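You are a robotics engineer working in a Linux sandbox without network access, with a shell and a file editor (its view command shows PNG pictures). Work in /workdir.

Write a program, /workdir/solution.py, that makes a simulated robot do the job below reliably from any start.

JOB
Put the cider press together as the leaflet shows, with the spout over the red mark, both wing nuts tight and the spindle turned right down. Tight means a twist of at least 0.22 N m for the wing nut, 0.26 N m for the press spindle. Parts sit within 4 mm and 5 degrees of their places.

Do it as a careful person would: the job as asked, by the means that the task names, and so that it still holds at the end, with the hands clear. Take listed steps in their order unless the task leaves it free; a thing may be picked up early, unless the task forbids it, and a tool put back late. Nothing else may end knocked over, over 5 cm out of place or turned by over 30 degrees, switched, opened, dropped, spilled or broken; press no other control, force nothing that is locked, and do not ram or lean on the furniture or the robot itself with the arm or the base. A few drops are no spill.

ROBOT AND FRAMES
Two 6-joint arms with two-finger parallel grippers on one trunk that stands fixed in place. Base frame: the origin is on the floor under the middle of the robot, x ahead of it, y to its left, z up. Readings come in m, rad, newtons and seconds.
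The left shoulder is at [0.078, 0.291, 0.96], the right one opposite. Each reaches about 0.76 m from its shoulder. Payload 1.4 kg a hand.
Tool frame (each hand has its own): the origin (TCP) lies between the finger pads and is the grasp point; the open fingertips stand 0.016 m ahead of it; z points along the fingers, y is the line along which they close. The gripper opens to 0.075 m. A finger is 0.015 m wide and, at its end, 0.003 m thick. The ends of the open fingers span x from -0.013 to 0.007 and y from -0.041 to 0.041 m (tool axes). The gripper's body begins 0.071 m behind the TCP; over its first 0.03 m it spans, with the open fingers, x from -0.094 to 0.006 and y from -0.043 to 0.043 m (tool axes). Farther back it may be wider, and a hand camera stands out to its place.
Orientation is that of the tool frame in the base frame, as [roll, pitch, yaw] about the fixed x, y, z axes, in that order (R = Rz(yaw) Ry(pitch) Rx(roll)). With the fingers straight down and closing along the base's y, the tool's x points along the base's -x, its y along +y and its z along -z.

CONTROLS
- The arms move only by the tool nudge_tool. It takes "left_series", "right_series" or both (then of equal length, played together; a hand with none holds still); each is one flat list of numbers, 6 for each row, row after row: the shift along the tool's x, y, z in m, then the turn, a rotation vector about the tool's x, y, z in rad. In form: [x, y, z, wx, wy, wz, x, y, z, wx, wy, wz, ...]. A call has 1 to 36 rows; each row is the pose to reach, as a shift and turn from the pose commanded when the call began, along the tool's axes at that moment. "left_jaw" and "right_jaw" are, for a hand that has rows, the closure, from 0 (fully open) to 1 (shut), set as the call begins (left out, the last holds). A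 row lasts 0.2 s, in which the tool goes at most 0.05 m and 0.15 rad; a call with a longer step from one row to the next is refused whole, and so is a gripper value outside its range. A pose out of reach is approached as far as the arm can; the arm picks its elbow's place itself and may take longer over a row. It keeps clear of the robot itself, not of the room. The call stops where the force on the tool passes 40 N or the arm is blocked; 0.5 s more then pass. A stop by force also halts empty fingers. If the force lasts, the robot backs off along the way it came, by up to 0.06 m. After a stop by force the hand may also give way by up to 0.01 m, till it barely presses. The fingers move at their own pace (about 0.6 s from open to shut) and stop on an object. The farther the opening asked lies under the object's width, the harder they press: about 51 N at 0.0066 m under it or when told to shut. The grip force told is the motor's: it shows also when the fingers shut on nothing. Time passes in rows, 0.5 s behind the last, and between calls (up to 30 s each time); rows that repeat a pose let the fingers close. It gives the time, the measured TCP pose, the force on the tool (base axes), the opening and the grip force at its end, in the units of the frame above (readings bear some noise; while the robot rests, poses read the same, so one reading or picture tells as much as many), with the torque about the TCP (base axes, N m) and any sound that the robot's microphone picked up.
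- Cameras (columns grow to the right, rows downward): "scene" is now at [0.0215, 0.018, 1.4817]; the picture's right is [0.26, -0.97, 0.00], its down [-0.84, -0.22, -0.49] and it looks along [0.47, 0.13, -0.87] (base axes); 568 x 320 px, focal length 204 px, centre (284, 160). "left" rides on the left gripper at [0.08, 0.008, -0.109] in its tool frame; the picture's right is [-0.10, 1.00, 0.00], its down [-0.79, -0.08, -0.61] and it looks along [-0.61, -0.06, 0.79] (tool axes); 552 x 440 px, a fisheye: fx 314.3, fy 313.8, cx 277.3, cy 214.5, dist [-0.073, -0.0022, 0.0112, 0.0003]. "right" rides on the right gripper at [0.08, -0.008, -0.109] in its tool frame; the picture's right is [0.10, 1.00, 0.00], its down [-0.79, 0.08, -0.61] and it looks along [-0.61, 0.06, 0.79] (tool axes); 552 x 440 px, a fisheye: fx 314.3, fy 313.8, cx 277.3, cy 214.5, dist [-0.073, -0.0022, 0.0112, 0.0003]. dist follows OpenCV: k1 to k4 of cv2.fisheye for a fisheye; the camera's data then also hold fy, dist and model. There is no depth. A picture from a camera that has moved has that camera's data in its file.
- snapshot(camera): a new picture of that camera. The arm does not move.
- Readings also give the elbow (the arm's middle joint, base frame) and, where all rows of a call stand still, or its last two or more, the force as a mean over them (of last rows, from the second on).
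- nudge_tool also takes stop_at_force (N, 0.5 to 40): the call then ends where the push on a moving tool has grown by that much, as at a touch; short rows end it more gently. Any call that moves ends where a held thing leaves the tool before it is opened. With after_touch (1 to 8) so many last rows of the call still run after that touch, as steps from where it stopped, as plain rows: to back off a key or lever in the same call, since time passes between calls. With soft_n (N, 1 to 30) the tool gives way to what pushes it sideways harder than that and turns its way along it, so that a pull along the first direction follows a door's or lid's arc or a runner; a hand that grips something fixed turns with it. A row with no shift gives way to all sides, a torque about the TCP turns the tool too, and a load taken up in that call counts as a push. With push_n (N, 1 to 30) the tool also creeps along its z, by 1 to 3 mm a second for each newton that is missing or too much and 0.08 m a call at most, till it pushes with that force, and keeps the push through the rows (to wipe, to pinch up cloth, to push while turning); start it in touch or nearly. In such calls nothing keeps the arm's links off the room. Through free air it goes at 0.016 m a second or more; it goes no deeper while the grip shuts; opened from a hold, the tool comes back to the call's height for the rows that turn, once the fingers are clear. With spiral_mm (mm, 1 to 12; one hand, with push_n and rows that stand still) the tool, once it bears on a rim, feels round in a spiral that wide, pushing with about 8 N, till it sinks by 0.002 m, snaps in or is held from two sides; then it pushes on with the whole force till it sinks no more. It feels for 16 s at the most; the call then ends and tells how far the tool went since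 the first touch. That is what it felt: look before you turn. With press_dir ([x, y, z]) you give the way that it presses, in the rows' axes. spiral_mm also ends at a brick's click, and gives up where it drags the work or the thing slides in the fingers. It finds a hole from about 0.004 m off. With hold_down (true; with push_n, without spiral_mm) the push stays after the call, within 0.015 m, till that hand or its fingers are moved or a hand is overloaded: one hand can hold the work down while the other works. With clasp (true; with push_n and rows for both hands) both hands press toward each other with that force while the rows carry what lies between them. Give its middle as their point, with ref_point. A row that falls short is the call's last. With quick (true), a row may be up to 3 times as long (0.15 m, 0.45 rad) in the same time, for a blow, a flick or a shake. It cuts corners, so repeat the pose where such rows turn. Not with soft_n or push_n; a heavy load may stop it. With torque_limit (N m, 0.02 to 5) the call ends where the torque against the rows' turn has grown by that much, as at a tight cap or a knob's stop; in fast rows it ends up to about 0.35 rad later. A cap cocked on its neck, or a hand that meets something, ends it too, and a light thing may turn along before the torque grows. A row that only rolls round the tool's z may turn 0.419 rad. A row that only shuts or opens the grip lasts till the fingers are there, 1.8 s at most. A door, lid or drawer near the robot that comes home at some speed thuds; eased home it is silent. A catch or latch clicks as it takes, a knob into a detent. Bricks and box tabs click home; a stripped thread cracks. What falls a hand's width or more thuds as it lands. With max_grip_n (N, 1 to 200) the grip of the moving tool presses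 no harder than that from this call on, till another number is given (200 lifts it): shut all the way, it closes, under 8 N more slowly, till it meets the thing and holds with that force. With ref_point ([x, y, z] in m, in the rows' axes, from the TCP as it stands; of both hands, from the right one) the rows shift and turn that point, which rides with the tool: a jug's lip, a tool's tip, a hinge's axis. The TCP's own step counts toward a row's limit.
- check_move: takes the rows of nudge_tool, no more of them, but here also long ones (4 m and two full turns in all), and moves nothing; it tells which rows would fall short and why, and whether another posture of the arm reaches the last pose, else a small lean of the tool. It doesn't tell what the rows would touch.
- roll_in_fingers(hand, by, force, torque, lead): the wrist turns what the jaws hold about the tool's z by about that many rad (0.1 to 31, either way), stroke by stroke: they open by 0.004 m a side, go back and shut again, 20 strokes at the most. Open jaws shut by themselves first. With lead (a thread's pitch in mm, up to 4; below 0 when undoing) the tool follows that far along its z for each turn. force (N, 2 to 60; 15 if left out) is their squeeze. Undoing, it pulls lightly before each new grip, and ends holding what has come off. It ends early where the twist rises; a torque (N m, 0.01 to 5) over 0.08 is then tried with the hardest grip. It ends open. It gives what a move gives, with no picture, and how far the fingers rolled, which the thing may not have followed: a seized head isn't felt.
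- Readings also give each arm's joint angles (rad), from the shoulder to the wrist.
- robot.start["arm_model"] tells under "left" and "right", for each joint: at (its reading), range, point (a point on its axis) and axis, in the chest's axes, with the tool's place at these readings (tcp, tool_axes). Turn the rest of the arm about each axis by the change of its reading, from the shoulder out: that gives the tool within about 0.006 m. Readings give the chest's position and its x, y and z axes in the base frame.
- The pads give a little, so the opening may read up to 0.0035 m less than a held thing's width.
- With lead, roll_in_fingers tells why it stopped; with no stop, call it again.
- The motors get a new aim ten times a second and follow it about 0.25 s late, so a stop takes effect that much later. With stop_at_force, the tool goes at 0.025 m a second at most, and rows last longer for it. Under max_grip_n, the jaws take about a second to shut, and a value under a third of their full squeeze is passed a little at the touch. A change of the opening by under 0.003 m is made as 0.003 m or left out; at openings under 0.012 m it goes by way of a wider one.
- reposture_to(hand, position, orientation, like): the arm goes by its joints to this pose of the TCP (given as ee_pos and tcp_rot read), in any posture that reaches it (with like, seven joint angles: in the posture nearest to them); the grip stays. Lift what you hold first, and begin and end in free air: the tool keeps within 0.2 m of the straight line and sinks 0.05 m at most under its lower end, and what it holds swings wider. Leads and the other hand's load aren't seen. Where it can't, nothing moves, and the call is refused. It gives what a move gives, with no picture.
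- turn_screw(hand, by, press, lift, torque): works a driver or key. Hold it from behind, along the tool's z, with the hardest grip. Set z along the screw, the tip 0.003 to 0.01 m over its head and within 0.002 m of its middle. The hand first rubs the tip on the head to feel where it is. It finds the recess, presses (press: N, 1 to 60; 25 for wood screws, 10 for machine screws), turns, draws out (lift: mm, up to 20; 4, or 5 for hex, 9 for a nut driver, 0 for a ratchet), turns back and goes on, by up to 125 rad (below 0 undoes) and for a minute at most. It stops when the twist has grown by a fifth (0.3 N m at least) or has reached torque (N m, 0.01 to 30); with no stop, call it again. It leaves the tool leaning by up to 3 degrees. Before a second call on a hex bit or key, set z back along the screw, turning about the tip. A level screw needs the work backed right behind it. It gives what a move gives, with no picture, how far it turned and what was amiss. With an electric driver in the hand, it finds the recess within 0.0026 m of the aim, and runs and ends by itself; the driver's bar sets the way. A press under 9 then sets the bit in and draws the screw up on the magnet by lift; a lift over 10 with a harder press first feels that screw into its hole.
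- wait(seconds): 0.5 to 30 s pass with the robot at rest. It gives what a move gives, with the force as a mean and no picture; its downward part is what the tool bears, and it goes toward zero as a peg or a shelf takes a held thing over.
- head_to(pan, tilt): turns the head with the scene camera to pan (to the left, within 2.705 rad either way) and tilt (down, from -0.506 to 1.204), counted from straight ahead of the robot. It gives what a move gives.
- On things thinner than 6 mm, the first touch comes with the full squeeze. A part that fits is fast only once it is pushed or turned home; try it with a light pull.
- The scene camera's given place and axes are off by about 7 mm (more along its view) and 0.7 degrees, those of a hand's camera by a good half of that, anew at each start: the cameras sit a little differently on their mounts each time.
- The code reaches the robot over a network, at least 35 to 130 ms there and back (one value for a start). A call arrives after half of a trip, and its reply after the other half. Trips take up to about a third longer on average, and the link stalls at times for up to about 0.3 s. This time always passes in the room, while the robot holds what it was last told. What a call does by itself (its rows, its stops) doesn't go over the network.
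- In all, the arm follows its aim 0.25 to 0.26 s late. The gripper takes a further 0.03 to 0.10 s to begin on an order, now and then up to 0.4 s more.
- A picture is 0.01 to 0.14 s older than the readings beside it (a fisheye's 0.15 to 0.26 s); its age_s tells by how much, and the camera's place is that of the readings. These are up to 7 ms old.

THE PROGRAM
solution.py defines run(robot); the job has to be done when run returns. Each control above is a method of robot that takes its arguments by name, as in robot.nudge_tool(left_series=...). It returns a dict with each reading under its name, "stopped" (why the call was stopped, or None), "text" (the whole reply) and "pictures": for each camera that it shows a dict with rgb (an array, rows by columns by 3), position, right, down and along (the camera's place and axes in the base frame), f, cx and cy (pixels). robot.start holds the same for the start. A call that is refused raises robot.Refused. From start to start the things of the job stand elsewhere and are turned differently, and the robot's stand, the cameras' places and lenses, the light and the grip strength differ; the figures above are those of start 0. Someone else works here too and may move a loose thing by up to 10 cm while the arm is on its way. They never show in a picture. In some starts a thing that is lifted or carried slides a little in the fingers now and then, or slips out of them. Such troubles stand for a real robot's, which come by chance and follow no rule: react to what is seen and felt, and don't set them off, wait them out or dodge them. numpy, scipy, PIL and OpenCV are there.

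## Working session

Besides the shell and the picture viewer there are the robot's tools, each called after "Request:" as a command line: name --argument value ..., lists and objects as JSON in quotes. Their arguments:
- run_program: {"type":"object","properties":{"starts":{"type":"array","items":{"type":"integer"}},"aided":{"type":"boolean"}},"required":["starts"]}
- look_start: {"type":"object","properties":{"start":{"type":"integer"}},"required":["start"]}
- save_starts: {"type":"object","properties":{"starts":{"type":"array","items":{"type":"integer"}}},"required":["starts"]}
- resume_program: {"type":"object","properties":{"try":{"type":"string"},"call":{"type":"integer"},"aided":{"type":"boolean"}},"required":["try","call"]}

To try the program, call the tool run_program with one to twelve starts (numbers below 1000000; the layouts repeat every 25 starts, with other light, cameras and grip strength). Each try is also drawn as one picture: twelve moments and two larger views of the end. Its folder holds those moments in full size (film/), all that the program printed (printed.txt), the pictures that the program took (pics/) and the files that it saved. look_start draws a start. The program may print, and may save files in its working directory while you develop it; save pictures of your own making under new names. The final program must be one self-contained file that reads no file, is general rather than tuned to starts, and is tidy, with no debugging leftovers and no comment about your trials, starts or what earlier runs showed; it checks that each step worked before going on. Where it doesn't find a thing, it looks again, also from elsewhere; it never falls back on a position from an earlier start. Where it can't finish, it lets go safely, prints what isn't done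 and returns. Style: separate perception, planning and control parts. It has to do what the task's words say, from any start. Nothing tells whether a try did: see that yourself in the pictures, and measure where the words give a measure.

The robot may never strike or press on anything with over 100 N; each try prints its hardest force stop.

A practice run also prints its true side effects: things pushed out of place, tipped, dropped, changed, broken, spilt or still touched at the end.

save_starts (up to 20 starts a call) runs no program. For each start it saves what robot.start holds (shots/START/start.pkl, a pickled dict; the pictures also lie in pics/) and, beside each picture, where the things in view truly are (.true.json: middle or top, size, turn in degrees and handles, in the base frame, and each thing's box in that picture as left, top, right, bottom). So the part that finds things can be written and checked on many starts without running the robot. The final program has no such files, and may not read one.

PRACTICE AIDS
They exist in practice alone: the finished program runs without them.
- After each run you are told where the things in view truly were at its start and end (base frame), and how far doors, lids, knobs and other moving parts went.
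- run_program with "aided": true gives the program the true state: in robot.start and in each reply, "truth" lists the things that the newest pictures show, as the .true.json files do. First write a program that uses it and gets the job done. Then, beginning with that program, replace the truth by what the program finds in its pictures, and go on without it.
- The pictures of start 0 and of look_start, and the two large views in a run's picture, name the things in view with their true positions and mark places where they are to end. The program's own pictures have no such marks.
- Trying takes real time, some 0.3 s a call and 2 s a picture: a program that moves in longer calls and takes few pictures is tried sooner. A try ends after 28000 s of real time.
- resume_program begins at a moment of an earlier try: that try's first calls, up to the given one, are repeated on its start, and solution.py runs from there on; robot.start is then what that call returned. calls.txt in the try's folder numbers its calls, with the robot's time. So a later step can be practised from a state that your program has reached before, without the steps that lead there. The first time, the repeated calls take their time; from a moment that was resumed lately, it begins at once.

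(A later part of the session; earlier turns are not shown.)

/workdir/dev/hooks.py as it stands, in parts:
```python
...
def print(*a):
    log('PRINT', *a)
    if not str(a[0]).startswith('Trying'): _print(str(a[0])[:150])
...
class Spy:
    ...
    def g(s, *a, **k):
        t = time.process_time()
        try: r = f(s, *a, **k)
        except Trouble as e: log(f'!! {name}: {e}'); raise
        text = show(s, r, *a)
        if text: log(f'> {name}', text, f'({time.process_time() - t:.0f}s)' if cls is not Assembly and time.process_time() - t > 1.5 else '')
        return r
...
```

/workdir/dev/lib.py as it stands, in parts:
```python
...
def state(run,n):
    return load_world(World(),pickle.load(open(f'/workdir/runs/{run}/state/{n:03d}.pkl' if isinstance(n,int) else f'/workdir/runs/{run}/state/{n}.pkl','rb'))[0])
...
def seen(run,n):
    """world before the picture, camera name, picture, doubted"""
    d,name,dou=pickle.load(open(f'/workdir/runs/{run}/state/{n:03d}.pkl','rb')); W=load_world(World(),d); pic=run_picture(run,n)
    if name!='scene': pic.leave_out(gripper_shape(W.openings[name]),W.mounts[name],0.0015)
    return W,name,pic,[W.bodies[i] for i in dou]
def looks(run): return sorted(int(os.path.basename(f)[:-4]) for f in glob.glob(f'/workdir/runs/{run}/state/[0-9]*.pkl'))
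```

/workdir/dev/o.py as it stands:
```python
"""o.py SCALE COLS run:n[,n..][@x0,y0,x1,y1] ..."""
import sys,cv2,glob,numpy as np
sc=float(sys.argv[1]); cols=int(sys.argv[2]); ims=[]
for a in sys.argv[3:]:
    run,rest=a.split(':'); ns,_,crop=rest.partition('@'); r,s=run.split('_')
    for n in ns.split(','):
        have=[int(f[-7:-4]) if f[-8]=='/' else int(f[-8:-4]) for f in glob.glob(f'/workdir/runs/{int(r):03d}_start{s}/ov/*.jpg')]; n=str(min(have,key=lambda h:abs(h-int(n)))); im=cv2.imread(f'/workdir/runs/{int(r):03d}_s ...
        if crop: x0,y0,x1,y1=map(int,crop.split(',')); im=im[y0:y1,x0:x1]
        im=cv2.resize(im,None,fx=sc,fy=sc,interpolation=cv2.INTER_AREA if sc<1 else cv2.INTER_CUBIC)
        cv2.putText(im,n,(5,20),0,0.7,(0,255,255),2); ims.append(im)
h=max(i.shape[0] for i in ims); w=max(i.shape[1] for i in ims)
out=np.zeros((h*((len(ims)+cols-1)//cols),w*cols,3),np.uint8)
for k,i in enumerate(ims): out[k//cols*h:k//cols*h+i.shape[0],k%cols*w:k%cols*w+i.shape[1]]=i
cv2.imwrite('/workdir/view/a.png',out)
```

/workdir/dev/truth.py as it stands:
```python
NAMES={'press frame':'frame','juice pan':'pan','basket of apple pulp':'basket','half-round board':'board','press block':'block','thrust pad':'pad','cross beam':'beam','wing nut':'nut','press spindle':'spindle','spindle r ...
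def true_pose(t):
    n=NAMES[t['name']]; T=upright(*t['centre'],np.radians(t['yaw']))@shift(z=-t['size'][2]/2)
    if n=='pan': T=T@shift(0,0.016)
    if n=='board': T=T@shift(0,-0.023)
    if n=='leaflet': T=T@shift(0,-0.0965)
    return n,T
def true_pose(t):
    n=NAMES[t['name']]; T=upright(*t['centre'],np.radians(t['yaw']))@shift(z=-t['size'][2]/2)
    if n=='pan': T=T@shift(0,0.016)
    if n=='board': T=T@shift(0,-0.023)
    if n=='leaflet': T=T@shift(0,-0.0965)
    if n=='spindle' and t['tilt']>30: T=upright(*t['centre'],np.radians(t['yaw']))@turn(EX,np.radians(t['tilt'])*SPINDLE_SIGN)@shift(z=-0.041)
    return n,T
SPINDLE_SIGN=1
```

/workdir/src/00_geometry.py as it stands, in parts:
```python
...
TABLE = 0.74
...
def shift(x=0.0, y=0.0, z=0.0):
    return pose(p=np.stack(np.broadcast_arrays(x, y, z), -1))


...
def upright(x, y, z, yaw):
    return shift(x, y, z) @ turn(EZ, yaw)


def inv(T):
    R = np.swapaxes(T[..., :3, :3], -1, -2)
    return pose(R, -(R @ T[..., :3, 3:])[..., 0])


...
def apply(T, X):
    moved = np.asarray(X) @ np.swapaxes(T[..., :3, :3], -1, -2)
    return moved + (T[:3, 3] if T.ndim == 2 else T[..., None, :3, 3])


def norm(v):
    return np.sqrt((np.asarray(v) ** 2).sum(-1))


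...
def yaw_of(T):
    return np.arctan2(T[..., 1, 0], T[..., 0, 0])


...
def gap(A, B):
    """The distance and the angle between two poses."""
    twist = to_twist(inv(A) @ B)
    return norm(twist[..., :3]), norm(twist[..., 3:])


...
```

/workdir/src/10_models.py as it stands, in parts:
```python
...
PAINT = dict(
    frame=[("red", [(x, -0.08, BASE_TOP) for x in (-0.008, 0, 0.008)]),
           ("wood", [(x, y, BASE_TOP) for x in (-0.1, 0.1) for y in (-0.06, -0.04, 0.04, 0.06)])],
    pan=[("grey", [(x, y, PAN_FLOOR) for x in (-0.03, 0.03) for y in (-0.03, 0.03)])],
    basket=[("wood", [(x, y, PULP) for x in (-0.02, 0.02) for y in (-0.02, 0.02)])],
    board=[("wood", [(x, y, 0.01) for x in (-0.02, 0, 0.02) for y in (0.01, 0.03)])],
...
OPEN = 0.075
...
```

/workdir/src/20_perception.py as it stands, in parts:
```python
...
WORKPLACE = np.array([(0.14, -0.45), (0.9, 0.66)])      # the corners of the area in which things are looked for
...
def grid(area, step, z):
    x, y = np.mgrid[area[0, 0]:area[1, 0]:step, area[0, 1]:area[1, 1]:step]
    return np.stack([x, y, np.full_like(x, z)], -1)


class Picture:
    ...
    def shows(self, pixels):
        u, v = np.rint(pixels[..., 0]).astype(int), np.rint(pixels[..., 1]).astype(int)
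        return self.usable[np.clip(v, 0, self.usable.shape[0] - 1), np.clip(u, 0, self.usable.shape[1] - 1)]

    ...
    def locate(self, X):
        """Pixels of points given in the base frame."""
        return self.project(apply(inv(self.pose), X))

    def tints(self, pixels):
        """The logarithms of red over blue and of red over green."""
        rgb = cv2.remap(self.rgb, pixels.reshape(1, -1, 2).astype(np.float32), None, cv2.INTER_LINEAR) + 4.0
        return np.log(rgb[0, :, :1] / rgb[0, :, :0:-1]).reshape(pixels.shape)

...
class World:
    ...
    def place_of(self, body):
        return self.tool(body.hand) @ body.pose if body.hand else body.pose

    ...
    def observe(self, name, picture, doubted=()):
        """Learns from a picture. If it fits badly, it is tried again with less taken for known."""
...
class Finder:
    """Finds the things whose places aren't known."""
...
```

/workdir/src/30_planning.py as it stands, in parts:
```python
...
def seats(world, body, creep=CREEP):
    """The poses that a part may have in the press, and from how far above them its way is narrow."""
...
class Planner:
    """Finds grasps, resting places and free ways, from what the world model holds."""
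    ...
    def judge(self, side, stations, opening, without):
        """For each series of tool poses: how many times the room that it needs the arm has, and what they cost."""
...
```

```bash
cd /workdir && grep -n "def painted" -A32 src/20_perception.py; cat dev/a29.py; cat dev/lib.py | head -90; python dev/o.py 1 3 43_303:61,67,69
```

```text
85:    def painted(self, kind, poses):
86-        """For each pose, the share of a part's least matching colour that the picture bears out."""
87-        table = self.locate(grid(WORKPLACE, 0.02, TABLE))
88-        grey = np.percentile(self.tints(table[self.shows(table)]), 35, 0) if self.shows(table).sum() > 20 else 0
89-        shares = []
90-        for colour, points in PAINT[kind]:
91-            pixels = self.locate(apply(poses, points))
92-            warm, red = np.moveaxis(self.tints(pixels) - grey, -1, 0)
93-            fits = dict(red=red > 0.4, wood=(warm > 0.22) & (red < 0.5), grey=warm < 0.3)[colour]
94-            shares.append(np.where(self.shows(pixels), fits, 0.4).mean(1))
95-        return np.min(shares, 0)
96-
97-    def covers(self, area):
98-        """The corners of that part of an area which the picture shows from near enough; None if there is none."""
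99-        X = grid(area, 0.01, TABLE)
100-        X = X[self.shows(self.locate(X)) & (norm(X - self.pose[:3, 3]) < (0.65 if self.dist is not None else 2))]
101-        return np.array([X[:, :2].min(0), X[:, :2].max(0)]) if len(X) > 10 else None
102-
103-    def edge_maps(self, area, height, cell):
104-        """How clearly, from 0 to 255, a level edge shows at that height: a map for each of eight directions."""
105-        key = area.tobytes(), height, cell
106-        if key not in self.maps:
107-            pixels = self.locate(grid(area, CELL, height)).astype(np.float32)
108-            dx, dy = np.gradient(pixels, axis=(0, 1))
109-            shown, self.maps[key] = self.shows(pixels), []
110-            for angle in np.arange(8, dtype=np.float32) * np.pi / 8:
111-                along = np.cos(angle) * dx + np.sin(angle) * dy
112-                length = cv2.magnitude(*cv2.split(along))[..., None] + 1e-9
113-                strength = self.strength(pixels, along[..., ::-1] * np.float32([-1, 1]) / length)
114-                clear = np.where(shown, 255 * strength ** 2 / (strength ** 2 + 0.025 ** 2), 50).astype(np.uint8)
115-                clear = cv2.blur(cv2.dilate(clear, np.ones((cell // 2 * 2 + 1,) * 2)), (2 * cell - 1,) * 2)
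116-                self.maps[key].append(clear[::cell, ::cell].astype(np.uint16))
117-        return self.maps[key]
exec(open('/workdir/dev/lib.py').read())
run='043_start305'
if sys.argv[1]=='0':
  for n in (33,35,39,43,47):
    W,name,pic,dou=seen(run,n); W.observe(name,pic,dou); P=Planner(W); b=W['pan']; goal=seats(W,b)[0]
    tools=(goal@inv(b.pose))[:,None]
    c,r,_=W.arms[name].balls(W.arms[name].joints(tools[0,0])[0],0.003); room=P.room(c,[b])-r
    c2,r,_=W.arms[name].balls(W.joints[name],0.003); room2=P.room(c2,[b])-r
    print(n,'ease',P.judge(name,tools,0.019,[b]),'room at goal',room.min().round(4),HAND_BALLS[room.argmin()],'now',room2.min().round(4),'pinch',inv(b.pose)[:3,3])
else:
  for n in (81,83,87,91,97,107,109,111,113):
    W,name,pic,dou=seen(run,n); body=W['frame']; F=Finder(W); W2=state(run,109)
    F.press={body:W2['frame'].pose,W['pan']:W2['frame'].pose@shift(z=0.026)}; W['pan'].fitted=True; body.pose=W['pan'].pose=None
    W.observe(name,pic); T=W2['frame'].pose; area=pic.covers(WORKPLACE)
    print(n,'cal',W.calibrated(name,pic),'view',F.view(pic,body,T[None]),'shown',pic.shows(pic.locate(apply(T,body.shape.bulk))).mean().round(2),'paint',pic.painted('frame',np.array([T,T@turn(EZ,np.pi)])),end=' ')
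    F.guess(body,T); print('fit',round(W.try_fit(name,pic,body)[2],2))
"""dev helpers: loads the production sources into this namespace"""
import glob,pickle,json,time,sys,os
for _f in sorted(glob.glob('/workdir/src/[0-9]*.py')): exec(compile(open(_f).read(),_f,'exec'))
exec(open('/workdir/dev/truth.py').read())
np.set_printoptions(precision=3,suppress=True,linewidth=170)
def overlay(pic,items,scale=2,crop=None):
    im=np.clip(255*(pic.rgb[:,:,::-1]/255.)**0.75,0,255).astype(np.uint8)
    im=cv2.resize(im,None,fx=scale,fy=scale,interpolation=cv2.INTER_CUBIC)
    for i,(shape,M) in enumerate(items):
        o=Outline(pic,shape,M,items[:i]+items[i+1:])
        if not len(o): continue
        px,n,off,w=o.match(M,1.5)
        for p,ww in zip((px+0.5)*scale-0.5,w):
            u,v=int(round(p[0])),int(round(p[1]))
            im[max(v-1,0):v+1,max(u-1,0):u+1]=(0,255,0) if ww>0.3 else (255,0,255)
    if crop is not None: im=im[int(crop[1]*scale):int(crop[3]*scale),int(crop[0]*scale):int(crop[2]*scale)]
    return im
def sheet(ims,cols,name='a.png'):
    h=max(i.shape[0] for i in ims); w=max(i.shape[1] for i in ims)
    out=np.zeros((h*((len(ims)+cols-1)//cols),w*cols,3),np.uint8)
    for k,i in enumerate(ims): out[k//cols*h:k//cols*h+i.shape[0],k%cols*w:k%cols*w+i.shape[1]]=i
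    cv2.imwrite('/workdir/view/'+name,out)
def read_tool(d,side): return pose(Rotation.from_euler('xyz',d[side+'_tcp_rot']).as_matrix(),d[side+'_ee_pos'])
def start_data(s): return pickle.load(open(f'/workdir/shots/{s%25}/start.pkl','rb'))
def start_truth(s):
    T={}
    for f in glob.glob(f'/workdir/shots/{s%25}/pics/*.true.json'):
        for t in json.load(open(f))['things']: T[t['name'],tuple(t['centre'])]=t
    return list(T.values())
def layout_world(f):
    W=World()
    for t in pickle.load(open(f,'rb')):
        n,T=true_pose(t); b=[b for b in W.all(n) if b.pose is None][0]; W.put(b,T,resting(0.001,0.01))
    for s,a in W.arms.items():
        T=shift(0.22,0.5*a.sign,1.06)@turn(EZ,0.9*a.sign)@turn(EY,np.pi-0.2); W.arm_moved(s,a.ideal_joints(T)[0],OPEN)
    return W
def load_world(W, d):
    for s, a in W.arms.items(): a.faults = d['faults'][s]
    W.mounts, W.joints, W.openings, W.head_fault, W.covariance = d['mounts'], d['joints'], d['openings'], d['head'], np.pad(d['cov'], (0, len(W.covariance) - len(d['cov'])))
    for b, v in zip(W.bodies, d['bodies']): vars(b).update(v)
    return W
def state(run,n):
    return load_world(World(),pickle.load(open(f'/workdir/runs/{run}/state/{n:03d}.pkl' if isinstance(n,int) else f'/workdir/runs/{run}/state/{n}.pkl','rb'))[0])
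def run_picture(run,n):
    """the picture of the snapshot with my call number n"""
    calls=[int(l.split()[0]) for l in open(f'/workdir/runs/{run}/calls.txt') if 'snapshot' in l]
    f=sorted((f for f in glob.glob(f'/workdir/runs/{run}/pics/*.json') if 'true' not in f),key=lambda f:int(os.path.basename(f).split('_')[0]))[-len(calls):][calls.index(n)]
    d=json.load(open(f)); d['rgb']=cv2.imread(f[:-5]+'.png')[:,:,::-1]
    return Picture(d)
def top_view(W,title='',s=650):
    im=np.full((int(0.85*s),int(1.15*s),3),255,np.uint8)
    def px(X): return np.stack([(0.65-X[...,1])*s,(0.9-X[...,0])*s],-1)
    for b in W.known():
        for p in px(apply(W.place_of(b),b.shape.samples[:,0])): cv2.circle(im,(int(p[0]),int(p[1])),0,(0,0,200) if b.kind=='spindle' else (0,0,0))
    for a in W.arms.values():
        c=px(a.base).astype(int); cv2.circle(im,tuple(c),4,(200,0,0),-1)
        for r in (0.4,0.6): cv2.circle(im,tuple(c),int(r*s),(220,200,200),1)
    cv2.line(im,(0,int(0.74*s)),(2000,int(0.74*s)),(0,150,0)); cv2.putText(im,title,(5,20),0,0.7,(0,0,255),2)
    return im
def truth_files(): return {int(f.split('start')[1].split('/')[0])%25:f for f in sorted(glob.glob('/workdir/runs/*/truth.pkl'))}
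def seen(run,n):
    """world before the picture, camera name, picture, doubted"""
    d,name,dou=pickle.load(open(f'/workdir/runs/{run}/state/{n:03d}.pkl','rb')); W=load_world(World(),d); pic=run_picture(run,n)
    if name!='scene': pic.leave_out(gripper_shape(W.openings[name]),W.mounts[name],0.0015)
    return W,name,pic,[W.bodies[i] for i in dou]
def looks(run): return sorted(int(os.path.basename(f)[:-4]) for f in glob.glob(f'/workdir/runs/{run}/state/[0-9]*.pkl'))
```

View /workdir/view/a.png

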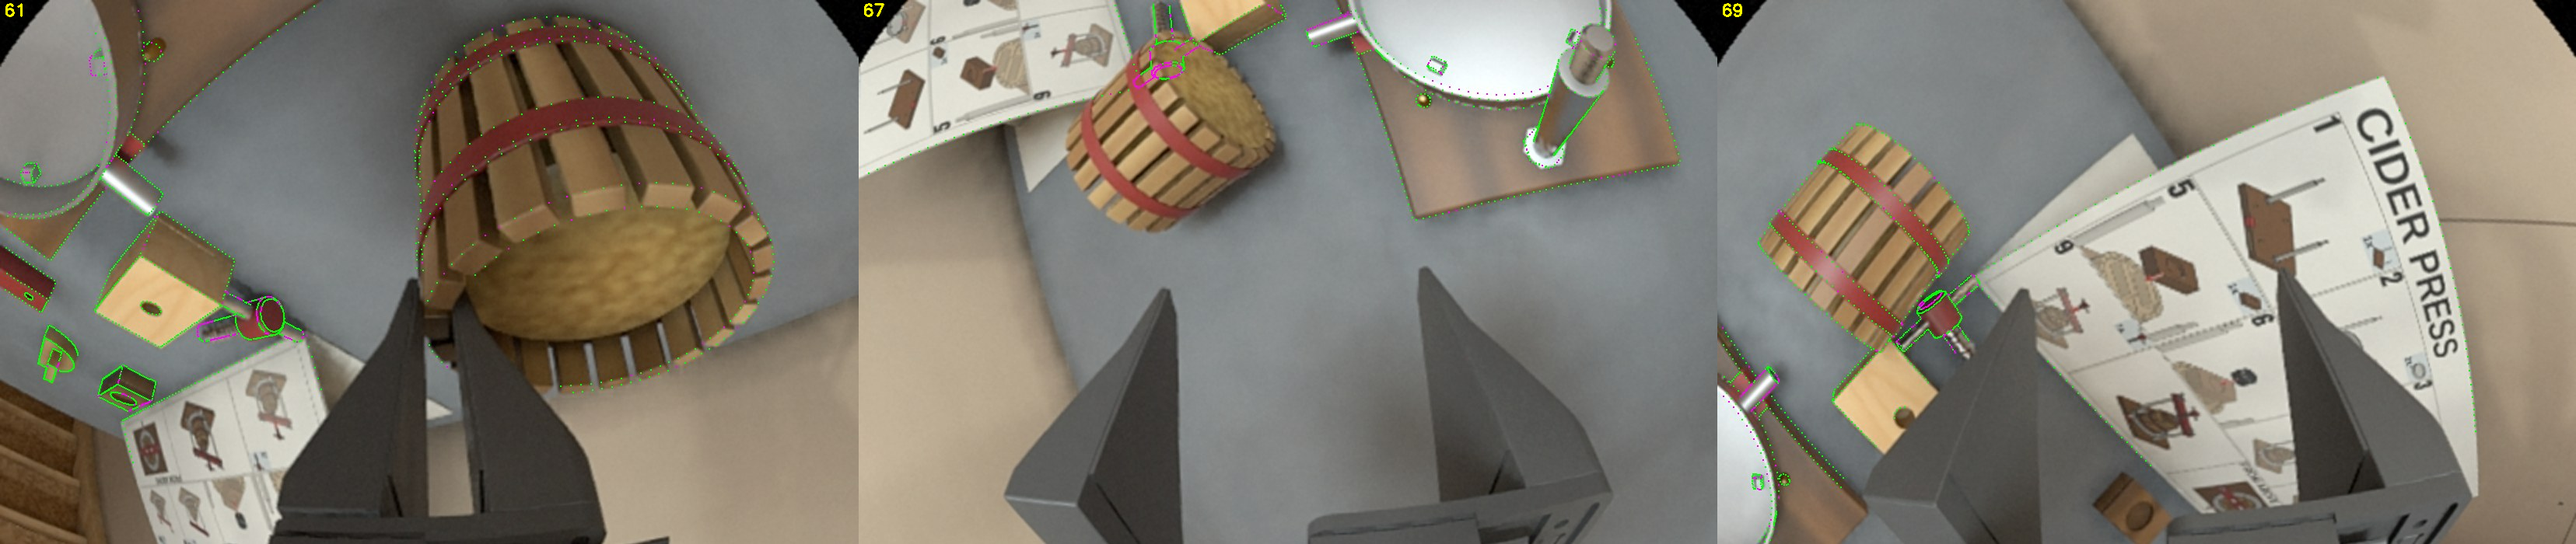

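```bash
cd /workdir && python dev/a29.py 0; cat dev/hooks.py | head -80; cat par.sh; ls runs | tail -40
```

```text
33 ease (array([2.076]), array([0.746])) room at goal 0.0084 [0.003 0.002 0.014 0.002 0.5  ] now 0.0343 pinch [ 0.063 -0.044  0.023]
35 ease (array([0.035]), array([10.218])) room at goal -0.0026 [-0.088 -0.016 -0.072  0.016 -0.5  ] now 0.0162 pinch [ 0.064 -0.042  0.028]
39 ease (array([0.066]), array([10.219])) room at goal -0.0026 [-0.088 -0.016 -0.072  0.016 -0.5  ] now 0.0026 pinch [ 0.064 -0.042  0.028]
43 ease (array([0.078]), array([10.224])) room at goal -0.0026 [-0.088 -0.016 -0.072  0.016 -0.5  ] now 0.0035 pinch [ 0.064 -0.042  0.028]
47 ease (array([0.081]), array([10.23])) room at goal -0.0026 [-0.088 -0.016 -0.072  0.016 -0.5  ] now 0.003 pinch [ 0.064 -0.042  0.028]


# ---- dev hooks: logging, overlays, state dumps
import pickle, os, time, traceback
np.set_printoptions(precision=1, suppress=True, linewidth=200)
exec(open('/workdir/dev/truth.py').read())
LOGF = open('log.txt', 'w', buffering=1)
_print = print
def log(*a): _print(*a, file=LOGF)
def print(*a):
    log('PRINT', *a)
    if not str(a[0]).startswith('Trying'): _print(str(a[0])[:150])
T0 = time.time()
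def overlay(pic, items, scale=2):
    im = np.clip(255 * (pic.rgb[:, :, ::-1] / 255.) ** 0.75, 0, 255).astype(np.uint8)
    im = cv2.resize(im, None, fx=scale, fy=scale, interpolation=cv2.INTER_CUBIC)
    for i, (shape, M) in enumerate(items):
        o = Outline(pic, shape, M, items[:i] + items[i + 1:])
        if not len(o): continue
        px, n, off, w = o.match(M, 1.5)
        for p, ww in zip((px + 0.5) * scale - 0.5, w):
            u, v = int(round(p[0])), int(round(p[1]))
            im[max(v - 1, 0):v + 1, max(u - 1, 0):u + 1] = (0, 255, 0) if ww > 0.3 else (255, 0, 255)
    return im
SEEN = {}
class Spy:
    def __init__(s, robot, n=0): s.r = robot; s.start = robot.start; s.Refused = robot.Refused; s.n = n; s.truth = None; s.t = 0; s.verbose = False
    def __getattr__(s, name):
        def call(**k):
            r = getattr(s.r, name)(**k); s.n += 1; s.t = r.get('time', s.t)
            if name == 'snapshot': s.truth = r.get('truth'); s.last = r; SEEN.update({(t['name'], tuple(np.round(t['centre'], 2))): t for t in s.truth or [] if t['name'] in NAMES})
            side = 'left' if 'left_series' in k or k.get('hand') == 'left' else 'right'
            if name in ('nudge_tool', 'roll_in_fingers'):
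                rows = np.array(k.get(side + '_series', [0] * 6)).reshape(-1, 6)
                o = {a.replace(side + '_', ''): (round(b, 2) if isinstance(b, float) else b) for a, b in k.items() if 'series' not in a and a != 'press_dir'}
                extra = [l for l in r['text'].split('\n') if not l.startswith(('left', 'right', 'time', 'chest', 'head'))]
                log(f"#{s.n} {s.t:.0f}s {side[0]} n{len(rows)}", rows[-1, :3] * 1e3, rows[-1, 3:] / DEG, o or '', 'F', np.array(r[side + '_force']).round().astype(int), 'M', r[side + '_moment'], 'w', round(r[side + '_gripper_width'] * 1e3, 1), (r['stopped'] or '')[:60], r.get('sound') or '', [e[:80] for e in extra if not e.startswith('stopped')] or '')
            if s.verbose and name != 'snapshot': log('   TEXT', r['text'][:0], {k: v for k, v in r.items() if not k.startswith(('left_', 'right_', 'chest', 'head', 'time', 'text', 'pictures', 'truth')) and v})
            return r
        return call
os.makedirs('ov', exist_ok=True); os.makedirs('state', exist_ok=True)
SPY = None
def dump_world(W): return dict(faults={s: a.faults for s, a in W.arms.items()}, mounts=W.mounts, joints=W.joints, openings=W.openings, head=W.head_fault, cov=W.covariance.astype(np.float64), bodies=[{k: v for k, v in vars(b).items() if k != 'shape'} for b in W.bodies])
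def load_world(W, d):
    for s, a in W.arms.items(): a.faults = d['faults'][s]
    W.mounts, W.joints, W.openings, W.head_fault, W.covariance = d['mounts'], d['joints'], d['openings'], d['head'], np.pad(d['cov'], (0, len(W.covariance) - len(d['cov'])))
    for b, v in zip(W.bodies, d['bodies']): vars(b).update(v)
_observe = World.observe
def observe(W, name, picture, doubted=()):
    only = doubted
    before = {b: W.place_of(b) for b in W.known()}; t = time.process_time()
    pickle.dump((dump_world(W), name, [W.bodies.index(b) for b in only or []]), open(f'state/{SPY.n:03d}.pkl', 'wb'))
    _observe(W, name, picture, only)
    log(f'  see#{SPY.n}', ' '.join(f"{b.kind[:3]}{'*' * bool(b.hand)}{b.support:.2f}" + (f"({gap(before[b], W.place_of(b))[0] * 1e3:.1f}mm,{gap(before[b], W.place_of(b))[1] / DEG:.1f})" if b.hand or gap(before[b], W.place_of(b))[0] > 0.001 else '') for b in W.known() if b.support is not None), f'{time.process_time() - t:.1f}s')
    cv2.imwrite(f'ov/{SPY.n:03d}.jpg', overlay(picture, [(b.shape, M) for b, (M, _) in W.expected(name, picture).items()])[:700], [cv2.IMWRITE_JPEG_QUALITY, 88])
World.observe = observe
def truth_report(W, kinds):
    tr = SPY.truth or []
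    for t in tr:
        if NAMES.get(t['name']) in kinds and t['tilt'] < 30:
            n, T = true_pose(t); b = min(W.all(n), key=lambda b: gap(W.place_of(b), T)[0]); F = [true_pose(u)[1] for u in tr if u['name'] == 'press frame'] or [W['frame'].pose]
            log('  TRUE', n, 'in frame', (inv(F[0]) @ T)[:3, 3] * 1e3, round(yaw_of(inv(F[0]) @ T) / DEG), 'tilt', t['tilt'], 'est', (inv(W['frame'].pose) @ W.place_of(b))[:3, 3] * 1e3, round(yaw_of(inv(W['frame'].pose) @ W.place_of(b)) / DEG))
def save(A, tag):
    pickle.dump((dump_world(A.world), {s: {k: v.usable if k == 'field' else v for k, v in vars(h).items() if k in ('aim', 'reading', 'nominal_mount', 'opening', 'force', 'moment', 'field')} for s, h in A.hands.items()}, A.world.ground, SPY.n, getattr(A, 'extra', None)), open(f'state/{tag}.pkl', 'wb'))
    log('== saved', tag, 'call', SPY.n)
def restore(robot, path):
    global SPY
    w, hands, table, n, extra = pickle.load(open(path, 'rb'))
    SPY = Spy(robot, n); SPY.start = pickle.load(open('/workdir/shots/0/start.pkl', 'rb'))
    A = Assembly(SPY); load_world(A.world, w); A.world.ground = table; A.extra = extra
    for s, h in A.hands.items():
        h.field.usable = hands[s].pop('field', h.field.usable); vars(h).update(hands[s])
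    return A
def begin(robot):
    global SPY
    SPY = Spy(robot)
    return Assembly(SPY)
def rel(A, b):
    T = inv(A.world['frame'].pose) @ A.world.place_of(b); return f"{(T[:3, 3] * 1e3).round(1)} yaw {yaw_of(T) / DEG:.0f} tilt {tilt_of(T) / DEG:.1f}"
def true_rel(A, b):
#!/bin/bash
# runs a dev script twice (arg 0 and 1) in parallel
export OMP_NUM_THREADS=1 OPENBLAS_NUM_THREADS=1; cd /workdir
timeout 570 python3 $1 0 "${@:2}" > /tmp/a0 2>&1 & timeout 570 python3 $1 1 "${@:2}" > /tmp/a1 2>&1; wait; cat /tmp/a0 /tmp/a1
039_start270
039_start271
039_start273
039_start274
039_start275
039_start277
039_start279
039_start280
039_start282
040_start272
040_start276
040_start278
040_start281
040_start283
040_start284
040_start285
040_start289
040_start290
040_start295
041_start272
041_start276
041_start286
041_start287
041_start288
041_start289
041_start291
041_start293
041_start294
041_start314
042_start289
043_start300
043_start302
043_start303
043_start304
043_start305
043_start306
043_start307
043_start308
043_start309
043_start310
```

```bash
cd /workdir && grep -n "HAND_BALLS" -B8 -A14 src/10_models.py | sed -n 1,90p; cat src/40_control.py
```

```text
295-              (-0.058, 0.014, (-0.064, -0.036, -0.008)), (-0.072, 0.016, (-0.088, -0.05, -0.008))]
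296-    balls = [(x, s * r, z, r, s / 2) for z, r, xs in finger for x in xs for s in (-1, 1)]
297-    balls += [(x, y, -0.092, 0.02, 0) for x in (-0.08, -0.044, -0.008) for y in (-0.032, 0, 0.032)]
298-    balls += [(-0.083, 0, -0.108, 0.024, 0), (-0.044, 0, -0.125, 0.035, 0), (-0.044, 0, -0.166, 0.04, 0)]
299-    balls += [(x, 0, -0.128, 0.014, 0) for x in (0.005, 0.03, 0.055)] + [(0.088, 0, -0.12, 0.025, 0)]
300-    return np.array(balls)
301-
302-
303:HAND_BALLS = hand_balls()
304-
305-
306-class Kinematics:
307-    """One arm: the ideal chain of its readings, and the true one, whose faults are learnt from pictures."""
308-
309-    LOW = np.array([-2.583, -1.536, 0.035, -1.536, 0.035, -2.059])
310-    HIGH = np.array([3.019, 2.059, 3.054, 1.536, 3.107, 2.059])
311-    LEVERS = np.array([0.55, 0.55, 0.4, 0.28, 0.2, 0.14])       # about how far the hand moves for each joint's turn
312-    MASSES = ((1, 1.47, (0, 0, 0.13)), (2, 0.98, (-0.05, 0, 0.12)), (3, 0.47, (0, 0, 0.055)),
313-              (4, 0.4, (0, 0, 0)), (5, 0.6, (0.01, 0, 0.07)))
314-    # joint offsets, joint sag per N m, place of the base, place of the tool, and the slack in the joints
315-    FAULT_SPREAD = np.r_[0.015, 0.02, 0.025, 0.035, 0.035, 0.045, 0, 0.002, 0.003, 0.01, 0.015, 0.01,
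316-                         [0.004] * 3, 0.012, 0.02, 0.005, [0.0012] * 3, [0.005] * 3,
317-                         0.002, 0.0015, 0.002, 0.003, 0.0035, 0.004]
--
343-        f = self.faults if faults is None else faults
344-        stand = pose(p=self.base) @ from_twist(f[..., 12:18]) @ pose(p=-self.base)
345-        frames = self.chain(q + f[..., :6] + f[..., 6:12] * self.gravity(q) + f[..., self.SLACK])
346-        return [stand @ F for F in frames[:-1]] + [stand @ frames[-1] @ from_twist(f[..., 18:24])]
347-
348-    def balls(self, q, opening):
349-        """Centres and radii of balls that fill the hand, the wrist and the forearm, and the tool's pose."""
350-        frames = self.true_chain(q)
351:        hand = HAND_BALLS[:, :3] + np.multiply.outer(np.multiply.outer(opening, HAND_BALLS[:, 4]), EY)
352-        wrist = [(0, 0, 0), (-0.05, 0, 0.03), (-0.062, 0, 0.074)]
353-        forearm = [(-0.06, 0, z) for z in (0.02, 0.08, 0.14, 0.2)]
354-        centres = [apply(frames[6], hand), apply(frames[3], wrist), apply(frames[2], forearm)]
355:        return np.concatenate(centres, -2), np.r_[HAND_BALLS[:, 3], [0.045] * 7], frames[6]
356-
357-    def ideal_joints(self, T):
358-        """Joint angles for ideal tool poses, and how far they are from the limits (negative: out of reach)."""
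359-        x, z = T[..., :3, 0], T[..., :3, 2]
360-        wrist = T[..., :3, 3] - 0.044 * x - 0.1663 * z - self.base
361-        bearing = np.arctan2(wrist[..., 1], wrist[..., 0])
362-        out = np.stack([np.cos(bearing), np.sin(bearing), 0 * bearing], -1)
363-        pitch = wrap(np.arctan2((z * out).sum(-1), z[..., 2]) - 2.6) + 2.6
364-        ahead = out * np.cos(pitch)[..., None] - EZ * np.sin(pitch)[..., None]
365-        u = norm(wrist[..., :2]) - 0.02 - 0.0739 * np.sin(pitch)
366-        w = wrist[..., 2] - 0.0739 * np.cos(pitch)
367-        upper, fore = 0.264, np.hypot(0.245, 0.06)
368-        stretch = (u * u + w * w - upper ** 2 - fore ** 2) / (2 * upper * fore)
369-        bend = np.arccos(np.clip(stretch, -1, 1))


# ======================================================================== control

class Hand:
    """One arm with its gripper and camera. Poses are true ones, unless they are called readings or aims."""

    def __init__(self, robot, world, side):
        self.robot, self.world, self.side = robot, world, side
        self.arm = world.arms[side]
        self._read(robot.start)
        self.aim = self.reading
        self.field = Picture(robot.start["pictures"][side])     # later marks what the camera sees past the open fingers
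        self.nominal_mount = inv(self.reading) @ self.field.given

    @property
    def tool(self):
        return self.world.tool(self.side)

    @property
    def joints(self):
        return self.world.joints[self.side]

    def _read(self, reply):
        def value(name):
            return np.array(reply[f"{self.side}_{name}"], float)

        self.reply = reply
        self.reading = pose(Rotation.from_euler("xyz", value("tcp_rot")).as_matrix(), value("ee_pos"))
        self.opening = float(value("gripper_width"))
        self.world.arm_moved(self.side, self.arm.ideal_joints(self.reading)[0], self.opening)

    def readings_for(self, T):
        q, margin = self.arm.joints(T)
        if np.min(margin) < 0:
            raise Trouble(f"a pose is out of the {self.side} arm's reach")
        return self.arm.chain(q)[-1]

    def send(self, aims, opening=None, **options):
        """Runs through the aims, one a row. Returns why the robot stopped, or None."""
        if opening is not None:
            options[f"{self.side}_jaw"] = float(np.clip(1 - opening / OPEN, 0, 1))
        for first in range(0, len(aims), 36):
            part = np.asarray(aims[first:first + 36])
            options[f"{self.side}_series"] = to_twist(inv(self.aim) @ part).ravel().tolist()
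            try:
                self._read(self.robot.nudge_tool(**options))
            except self.robot.Refused as refusal:
                raise Trouble(f"a move was refused: {refusal}") from None
            distance, angle = gap(part[-1], self.reading)
            astray = distance > 0.025 or angle > 0.3
            self.aim = self.reading if self.reply["stopped"] or astray else part[-1]
            load = self.world.load(self.side)
            if load and ("left the tool" in (self.reply["stopped"] or "") or self.opening < load.width - 0.008):
                self.world.put(load, self.world.place_of(load))
                raise Trouble(f"the {load.kind} slipped out of the fingers", load)
            if self.reply["stopped"] or astray:
                return self.reply["stopped"] or "the arm fell short"
        return None

    def paced(self, aims, speed, rests=1):
        """Picks rows from closely spaced aims: at most that many m a row, with a gentle start and end."""
        aims = np.concatenate([self.aim[None], aims])
        distance, angle = gap(aims[:-1], aims[1:])
        progress = np.r_[0, np.cumsum(np.maximum(distance / speed, angle / min(4 * speed, 0.12)))]
        count = int(np.ceil(progress[-1])) + (progress[-1] > 0.4) or 1
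        steps = np.minimum(np.minimum(np.arange(count), np.arange(count)[::-1]) + 1, 2)
        rows = []
        for at in np.cumsum(steps) / steps.sum() * progress[-1]:
            i = min(np.searchsorted(progress, at, "right"), len(aims) - 1)
            share = (at - progress[i - 1]) / (progress[i] - progress[i - 1] + 1e-12)
            rows.append(between(aims[i - 1], aims[i], min(1, share)))
        return rows + [aims[-1]] * rests

    def travel(self, path, speed=0.04, opening=None):
        """Goes through closely spaced joint angles in free air. If it meets something, it goes some way back."""
        aims = self.arm.chain(path)[-1]
        stopped = self.send(self.paced(aims, speed), opening)
        if stopped:
            reached = (np.abs(path - self.joints) @ self.arm.LEVERS).argmin()
            self.send(self.paced(aims[reached::-1][:40], 0.01))
            raise Trouble(f"the {self.side} arm was stopped on its way: {stopped}")
        self.trim()

    def trim(self):
        """In free air, what the reading is off the aim is partly sag or drift; this takes it into account."""
        self.aim = between(self.aim, self.reading, 0.6)

    def follow(self, poses, speed, **options):
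        """Goes through closely spaced poses. Returns why the robot stopped, or None."""
        return self.send(self.paced(self.readings_for(poses), speed), **options)

    def slide(self, T, speed=0.01, **options):
        """Goes straight to a pose. Returns why the robot stopped, or None."""
        aims = between(self.aim, self.readings_for(T), np.linspace(0, 1, 11)[1:])
        return self.send(self.paced(aims, speed), **options)

    def glide(self, T, speed=0.015, tolerance=np.inf, about=(0, 0, 0)):
        """Goes straight to a pose through free air, and corrects until a point of the tool is near enough."""
        for _ in range(3):
            stopped = self.slide(T, speed)
            miss = norm(apply(self.tool, about) - apply(T, about))
            if stopped or min(miss, gap(self.tool, T)[0]) > tolerance + 0.005:
                raise Trouble(f"the {self.side} hand met something")
            self.trim()
            if miss < tolerance:
                break

    def grip(self, opening):
        self.send([self.aim], opening)

    def ease_shut(self):
        """Closes slowly before it squeezes, so that a thing which lies askew isn't flung round."""
        for force in (5, 200):
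            self.send([self.aim], 0, max_grip_n=force)

    def relax(self):
        """Stops pressing on what the held thing touches, so that the hand doesn't jump when it opens."""
        self.send([self.reading] * 2)

    def back_off(self, way):
        """Goes by that shift, or by as much of it as is within reach."""
        for share in (1, 0.6, 0.3):
            T = pose(p=share * way) @ self.tool
            if self.arm.joints(T)[1] > 0.01:
                self.slide(T, 0.012)
                return self.trim()

    def look(self):
        picture = Picture(self.robot.snapshot(camera=self.side)["pictures"][self.side])
        self.reading = picture.given @ inv(self.nominal_mount)
        self.world.arm_moved(self.side, self.arm.ideal_joints(self.reading)[0], self.opening)
        return picture

    def learn_mount(self, pictures):
        mount = self.world.mounts[self.side] = find_mount(self.side, self.nominal_mount, [self.field] + pictures)
        self.field.leave_out(gripper_shape(OPEN), mount, 0.0015)
        self.field.usable = cv2.erode(self.field.usable.astype(np.uint8), np.ones((35, 35))) > 0
```

```bash
cd /workdir && cat > dev/a30.py <<'E'
exec(open('/workdir/dev/lib.py').read())
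runs=sorted(os.path.basename(r) for p in ('041','043','038','036','035') for r in glob.glob(f'/workdir/runs/{p}_start*') if os.path.isdir(r+'/state'))
for run in runs[int(sys.argv[1])::2]:
    out={}
    for n in looks(run):
        try: W=state(run,n)
        except Exception as e: continue
        b=[b for b in W.bodies if b.hand]
        if not b or W['frame'].pose is None: continue
        b=b[0]; P=Planner(W); here=W.place_of(b)
        try: poses,entry=seats(W,b)
        except Exception: continue
        d,a=gap(poses,here); g=poses[(d+0.01*a).argmin()]
        if len(poses)>2: g=upright(*g[:3,3],yaw_of(here))
        if norm((g-here)[:2,3])>0.008 or gap(g,here)[1]>0.3: continue
        t=g@inv(b.pose); st=np.stack([t,shift(z=entry+0.003)@t])[None]
        e1=P.judge(b.hand,st,min(b.width+0.016,OPEN),[b])[0][0]; e2=P.judge(b.hand,st,W.openings[b.hand],[b])[0][0]
        o=out.setdefault(b.kind,[9,9]); o[0]=min(o[0],e1); o[1]=min(o[1],e2)
    print(run,' '.join(f'{k[:3]} {v[0]:.2f}/{v[1]:.2f}' for k,v in out.items()))
E
./par.sh dev/a30.py
```

```text
035_start207 
036_start221 pan 3.91/3.91 bas 6.03/5.72 boa 1.04/1.04 blo 4.65/4.81 pad 3.25/4.78 bea 3.47/3.47 nut 3.12/3.12 spi 3.69/3.69
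036_start224 pan 3.60/3.60 bas 3.56/3.21 boa 1.03/1.03 blo 4.47/5.97 pad 3.44/4.87 bea 4.19/4.19 nut 2.15/2.15 spi 2.88/2.88
036_start234 pan 3.91/3.91 bas 3.44/3.08 boa 2.08/2.08 blo 5.82/7.87 pad 5.20/7.42 bea 4.34/4.34 nut 1.82/1.82 spi 2.82/2.82
036_start236 pan 3.97/3.97 bas 3.51/3.18 boa 1.27/1.59 blo 3.79/5.39 pad 2.71/3.96 bea 4.46/4.46 nut 3.65/3.65 spi 2.86/2.86
036_start242 pan 2.88/2.88 bas 3.14/2.75 boa 2.20/2.20 blo 1.44/1.44 pad 3.03/4.43 bea 2.48/2.48 nut 2.52/2.52 spi 3.35/3.35
038_start244 pan 3.63/3.63 bas 5.09/5.03 boa 1.31/1.31 blo 3.80/5.36 pad 0.37/0.55 bea 3.02/3.02 nut 2.73/2.73 spi 6.44/6.44
038_start253 pan 4.52/4.52 bas 3.57/3.17 boa 1.73/1.73 blo 6.20/7.45 pad 2.48/3.61 bea 2.84/2.84 nut 2.35/2.35 spi 4.00/4.02
038_start260 pan 3.23/3.23 bas 5.32/5.17 boa 1.53/1.22 blo 4.49/6.28 pad 2.09/3.05 bea 3.13/3.13 nut 0.57/0.57 spi 2.21/3.73
038_start262 pan 0.90/0.90 bas 3.30/2.94 boa 2.09/1.82 blo 5.43/7.32 pad 2.96/4.30 bea 3.36/3.36 nut 3.12/3.12 spi 0.74/0.74
038_start266 pan 2.33/2.33 bas 4.73/5.01 boa 1.14/1.14 blo 1.06/0.90 pad 4.93/4.93 bea 3.16/3.16 nut 3.10/3.10 spi 8.18/8.18
041_start276 pan 4.81/4.81 bas 2.66/3.45 boa 1.98/1.98 blo 5.50/7.14 pad 4.15/6.04 bea 4.44/4.44 nut 2.51/2.51 spi 4.09/4.14
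041_start287 pan 1.36/1.36 bas 5.78/5.58 boa 1.75/1.43 blo 5.16/7.10 pad 2.82/4.10 bea 3.27/3.27 nut 2.41/2.41 spi 0.70/0.70
041_start289 pan 3.31/3.94
041_start293 pan 1.67/1.23 bas 3.84/3.40 boa 0.82/2.64 blo 2.12/2.13 pad 3.86/4.78 bea 4.10/4.10 nut 3.08/3.08 spi 5.91/5.91
041_start314 pan 3.14/3.84 bas 3.72/3.72 boa 2.27/2.27 blo 5.22/6.98 pad 4.12/5.97 bea 3.66/3.66 nut 2.56/2.56 spi 7.24/7.24
043_start302 pan 4.80/4.80 bas 3.37/3.05 boa 1.25/1.25 blo 4.23/6.08 pad 0.88/0.17 bea 4.28/4.28 nut 2.73/2.73 spi 3.79/4.22
043_start304 pan 4.41/4.41 bas 4.66/4.96 boa 1.66/1.33 blo 2.50/3.47 pad 0.82/1.26 bea 4.28/4.28 nut 2.31/2.31 spi 8.46/8.46
043_start306 pan 4.54/4.54 bas 5.91/5.65 boa 1.86/1.86 blo 4.74/6.39 pad 3.77/5.55 bea 3.18/3.18 nut 2.25/2.25 spi 2.03/2.03
043_start308 pan 5.63/5.63 bas 3.53/3.08 boa 1.90/1.90 blo 4.01/5.71 pad 4.79/6.98 bea 3.32/3.32 nut 2.23/2.23 spi 2.67/3.52
043_start310 pan 3.99/3.99 bas 5.71/5.41 boa 1.41/1.05 blo 4.05/5.55 pad 2.23/3.27 bea 3.31/3.31 nut 2.58/2.58 spi 4.12/4.72
036_start220 pan 4.37/4.37 bas 3.40/2.98 boa 2.03/2.03 blo 4.98/6.91 pad 3.94/5.83 bea 3.92/3.92 nut 2.14/2.14 spi 3.69/3.69
036_start223 pan 3.10/3.10 bas 6.04/5.72 boa 1.48/1.48 blo 3.02/3.02 pad 1.25/1.83 bea 2.52/2.52 nut 1.76/1.76 spi 4.29/4.39
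036_start226 pan 4.96/4.96 bas 2.75/3.51 boa 1.87/1.60 blo 3.93/5.59 pad 2.96/4.36 bea 4.13/4.13 nut 3.01/3.01 spi 3.28/3.28
036_start235 pan 4.72/4.72 bas 6.27/6.01 boa 1.44/1.14 blo 5.05/7.03 pad 4.04/5.88 bea 3.25/3.25 nut 0.83/0.83 spi 3.14/3.14
036_start241 pan 3.22/3.22 bas 3.40/3.07 boa 1.24/1.24 blo 3.35/4.51 pad 1.66/2.41 bea 3.50/3.50 nut 3.53/3.53 spi 5.71/5.71
038_start243 pan 2.79/2.82 bas 3.44/3.03 boa 1.94/1.94 blo 3.91/5.21 pad 4.61/6.71 bea 4.32/4.32 nut 3.41/3.41 spi 5.67/5.67
038_start251 pan 4.91/4.91 bas 2.54/3.31 boa 1.90/1.66 blo 3.76/5.08 pad 2.29/3.33 bea 4.39/4.39 nut 2.89/2.89 spi 3.36/3.45
038_start259 pan 4.07/4.07 bas 5.79/5.52 boa 1.88/1.88 blo 6.56/7.90 pad 2.75/4.04 bea 4.47/4.47 nut 1.80/1.80 spi 3.10/3.10
038_start261 pan 4.32/4.32 bas 3.53/3.16 boa 1.80/1.80 blo 3.34/4.83 pad 1.93/2.82 bea 4.27/4.27 nut 2.64/2.64 spi 3.98/4.90
038_start263 pan 3.48/3.56 bas 4.94/4.94 boa 2.80/3.02 blo 3.49/4.91 pad 3.99/5.79 bea 5.36/5.36 nut 1.06/1.06 spi 4.88/4.88
041_start272 pan 4.60/4.60 bas 4.63/4.94 boa 1.52/1.52 blo 2.61/3.52 pad 1.37/2.02 bea 2.77/2.77 nut 3.66/3.66 spi 1.45/3.04
041_start286 pan 4.13/4.13 bas 5.44/5.34 boa 1.90/1.90 blo 3.90/5.55 pad 1.90/2.79 bea 4.17/4.17 nut 3.02/3.02 spi 2.84/2.84
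041_start288 pan 3.48/4.00 bas 5.42/5.24 boa 1.13/0.68 blo 4.68/6.53 pad 3.77/5.51 bea 5.49/5.49 nut 2.87/2.87 spi 4.22/4.22
041_start291 pan 3.19/3.95 bas 6.15/5.90 boa 1.40/1.10 blo 2.63/3.56 pad 0.75/1.10 bea 3.01/3.01 nut 2.98/2.98 spi 5.03/5.03
041_start294 pan 5.61/6.27 bas 5.09/5.09 boa 1.29/1.29 blo 4.56/6.36 pad 0.58/0.64 bea 7.70/7.70 nut 3.22/3.22 spi 3.81/3.81
043_start300 pan 2.12/1.79 bas 4.68/4.68 boa 0.90/0.90 blo 3.60/3.21 pad 3.21/4.70 bea 2.69/2.69 nut 1.38/1.38 spi 6.78/6.78
043_start303 pan 5.21/5.21
043_start305 pan -0.59/-0.73
043_start307 pan 3.42/4.08 bas 2.52/3.27 boa 1.00/0.63 blo 3.51/5.04 pad 1.28/1.86 bea 3.89/3.89 nut 0.61/0.61 spi 1.47/1.47
043_start309 pan 3.78/3.78 bas 5.69/5.42 boa 1.89/1.89 blo 4.57/6.41 pad 3.57/5.19 bea 4.57/4.57 nut 2.11/2.11 spi 4.64/4.64
```

```bash
cd /workdir && cat > dev/a31.py <<'E'
exec(open('/workdir/dev/lib.py').read())
run='043_start305'
for n in (81,83,87,91,109):
    W,name,pic,dou=seen(run,n); body=W['frame']; F=Finder(W); W2=state(run,109)
    body.pose=W['pan'].pose=None
    W.observe(name,pic); T=W2['frame'].pose
    table = pic.locate(grid(WORKPLACE, 0.02, TABLE)); grey = np.percentile(pic.tints(table[pic.shows(table)]), 35, 0)
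    for colour,points in PAINT['frame']:
        px=pic.locate(apply(T,points)); print(n,colour,pic.shows(px),(pic.tints(px)-grey).round(2).tolist())
E
python dev/a31.py; python dev/raw.py 1 3 043_start305 81 83 109 2>&1 | tail -3; cat dev/raw.py; python dev/o.py 0.7 3 43_305:81,83,87,91,109,111
```

```text
81 red [ True  True  True] [[0.02, 0.01], [0.02, 0.01], [0.02, 0.01]]
81 wood [ True  True  True False  True  True  True  True] [[0.66, 0.33], [0.54, 0.28], [0.56, 0.28], [0.51, 0.26], [0.52, 0.25], [0.36, 0.21], [0.39, 0.21], [0.32, 0.18]]
83 red [ True  True  True] [[0.06, 0.03], [0.06, 0.03], [0.05, 0.02]]
83 wood [ True  True  True  True  True False  True  True] [[0.08, 0.05], [0.28, 0.15], [0.7, 0.36], [0.69, 0.34], [0.69, 0.32], [0.58, 0.3], [0.63, 0.29], [0.55, 0.28]]
87 red [ True  True  True] [[0.01, 0.0], [0.01, 0.0], [0.0, -0.0]]
87 wood [ True  True  True  True  True  True  True  True] [[0.72, 0.34], [0.63, 0.32], [0.59, 0.29], [0.67, 0.32], [0.64, 0.3], [0.49, 0.27], [0.47, 0.23], [0.37, 0.2]]
91 red [ True  True  True] [[0.02, 0.01], [0.02, 0.01], [0.03, 0.01]]
91 wood [ True  True  True  True  True  True  True  True] [[0.63, 0.33], [0.34, 0.19], [0.54, 0.29], [0.54, 0.29], [0.66, 0.31], [0.53, 0.28], [0.58, 0.28], [0.51, 0.28]]
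109 red [False  True  True] [[0.04, 0.04], [0.04, 0.03], [0.03, 0.02]]
109 wood [False  True  True  True  True  True  True  True] [[0.02, 0.02], [0.35, 0.19], [0.53, 0.28], [0.62, 0.35], [0.61, 0.29], [0.47, 0.26], [0.61, 0.29], [0.56, 0.29]]
    f=glob.glob(f'/workdir/runs/{run}/pics/{int(n):03d}_*.png')[0]
      ~~~~~~~~~~~~~~~~~~~~~~~~~~~~~~~~~~~~~~~~~~~~~~~~~~~~~~~~~^^^
IndexError: list index out of range
import sys,cv2,numpy as np,glob
# usage: raw.py SCALE COLS run n1 n2 ... (pic numbers)
sc,cols,run=float(sys.argv[1]),int(sys.argv[2]),sys.argv[3]
ims=[]
for a in sys.argv[4:]:
    n,_,c=a.partition('@')
    f=glob.glob(f'/workdir/runs/{run}/pics/{int(n):03d}_*.png')[0]
    im=cv2.imread(f); im=np.clip(255*(im/255.)**0.8,0,255).astype(np.uint8)
    if c: x0,y0,x1,y1=map(int,c.split(',')); im=im[y0:y1,x0:x1]
    im=cv2.resize(im,None,fx=sc,fy=sc,interpolation=cv2.INTER_CUBIC if sc>1 else cv2.INTER_AREA); cv2.putText(im,n,(5,20),0,0.7,(0,0,255),2); ims.append(im)
h=max(i.shape[0] for i in ims); w=max(i.shape[1] for i in ims)
out=np.zeros((h*((len(ims)+cols-1)//cols),w*cols,3),np.uint8)
for k,i in enumerate(ims): out[k//cols*h:k//cols*h+i.shape[0],k%cols*w:k%cols*w+i.shape[1]]=i
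cv2.imwrite('/workdir/view/a.png',out)
```

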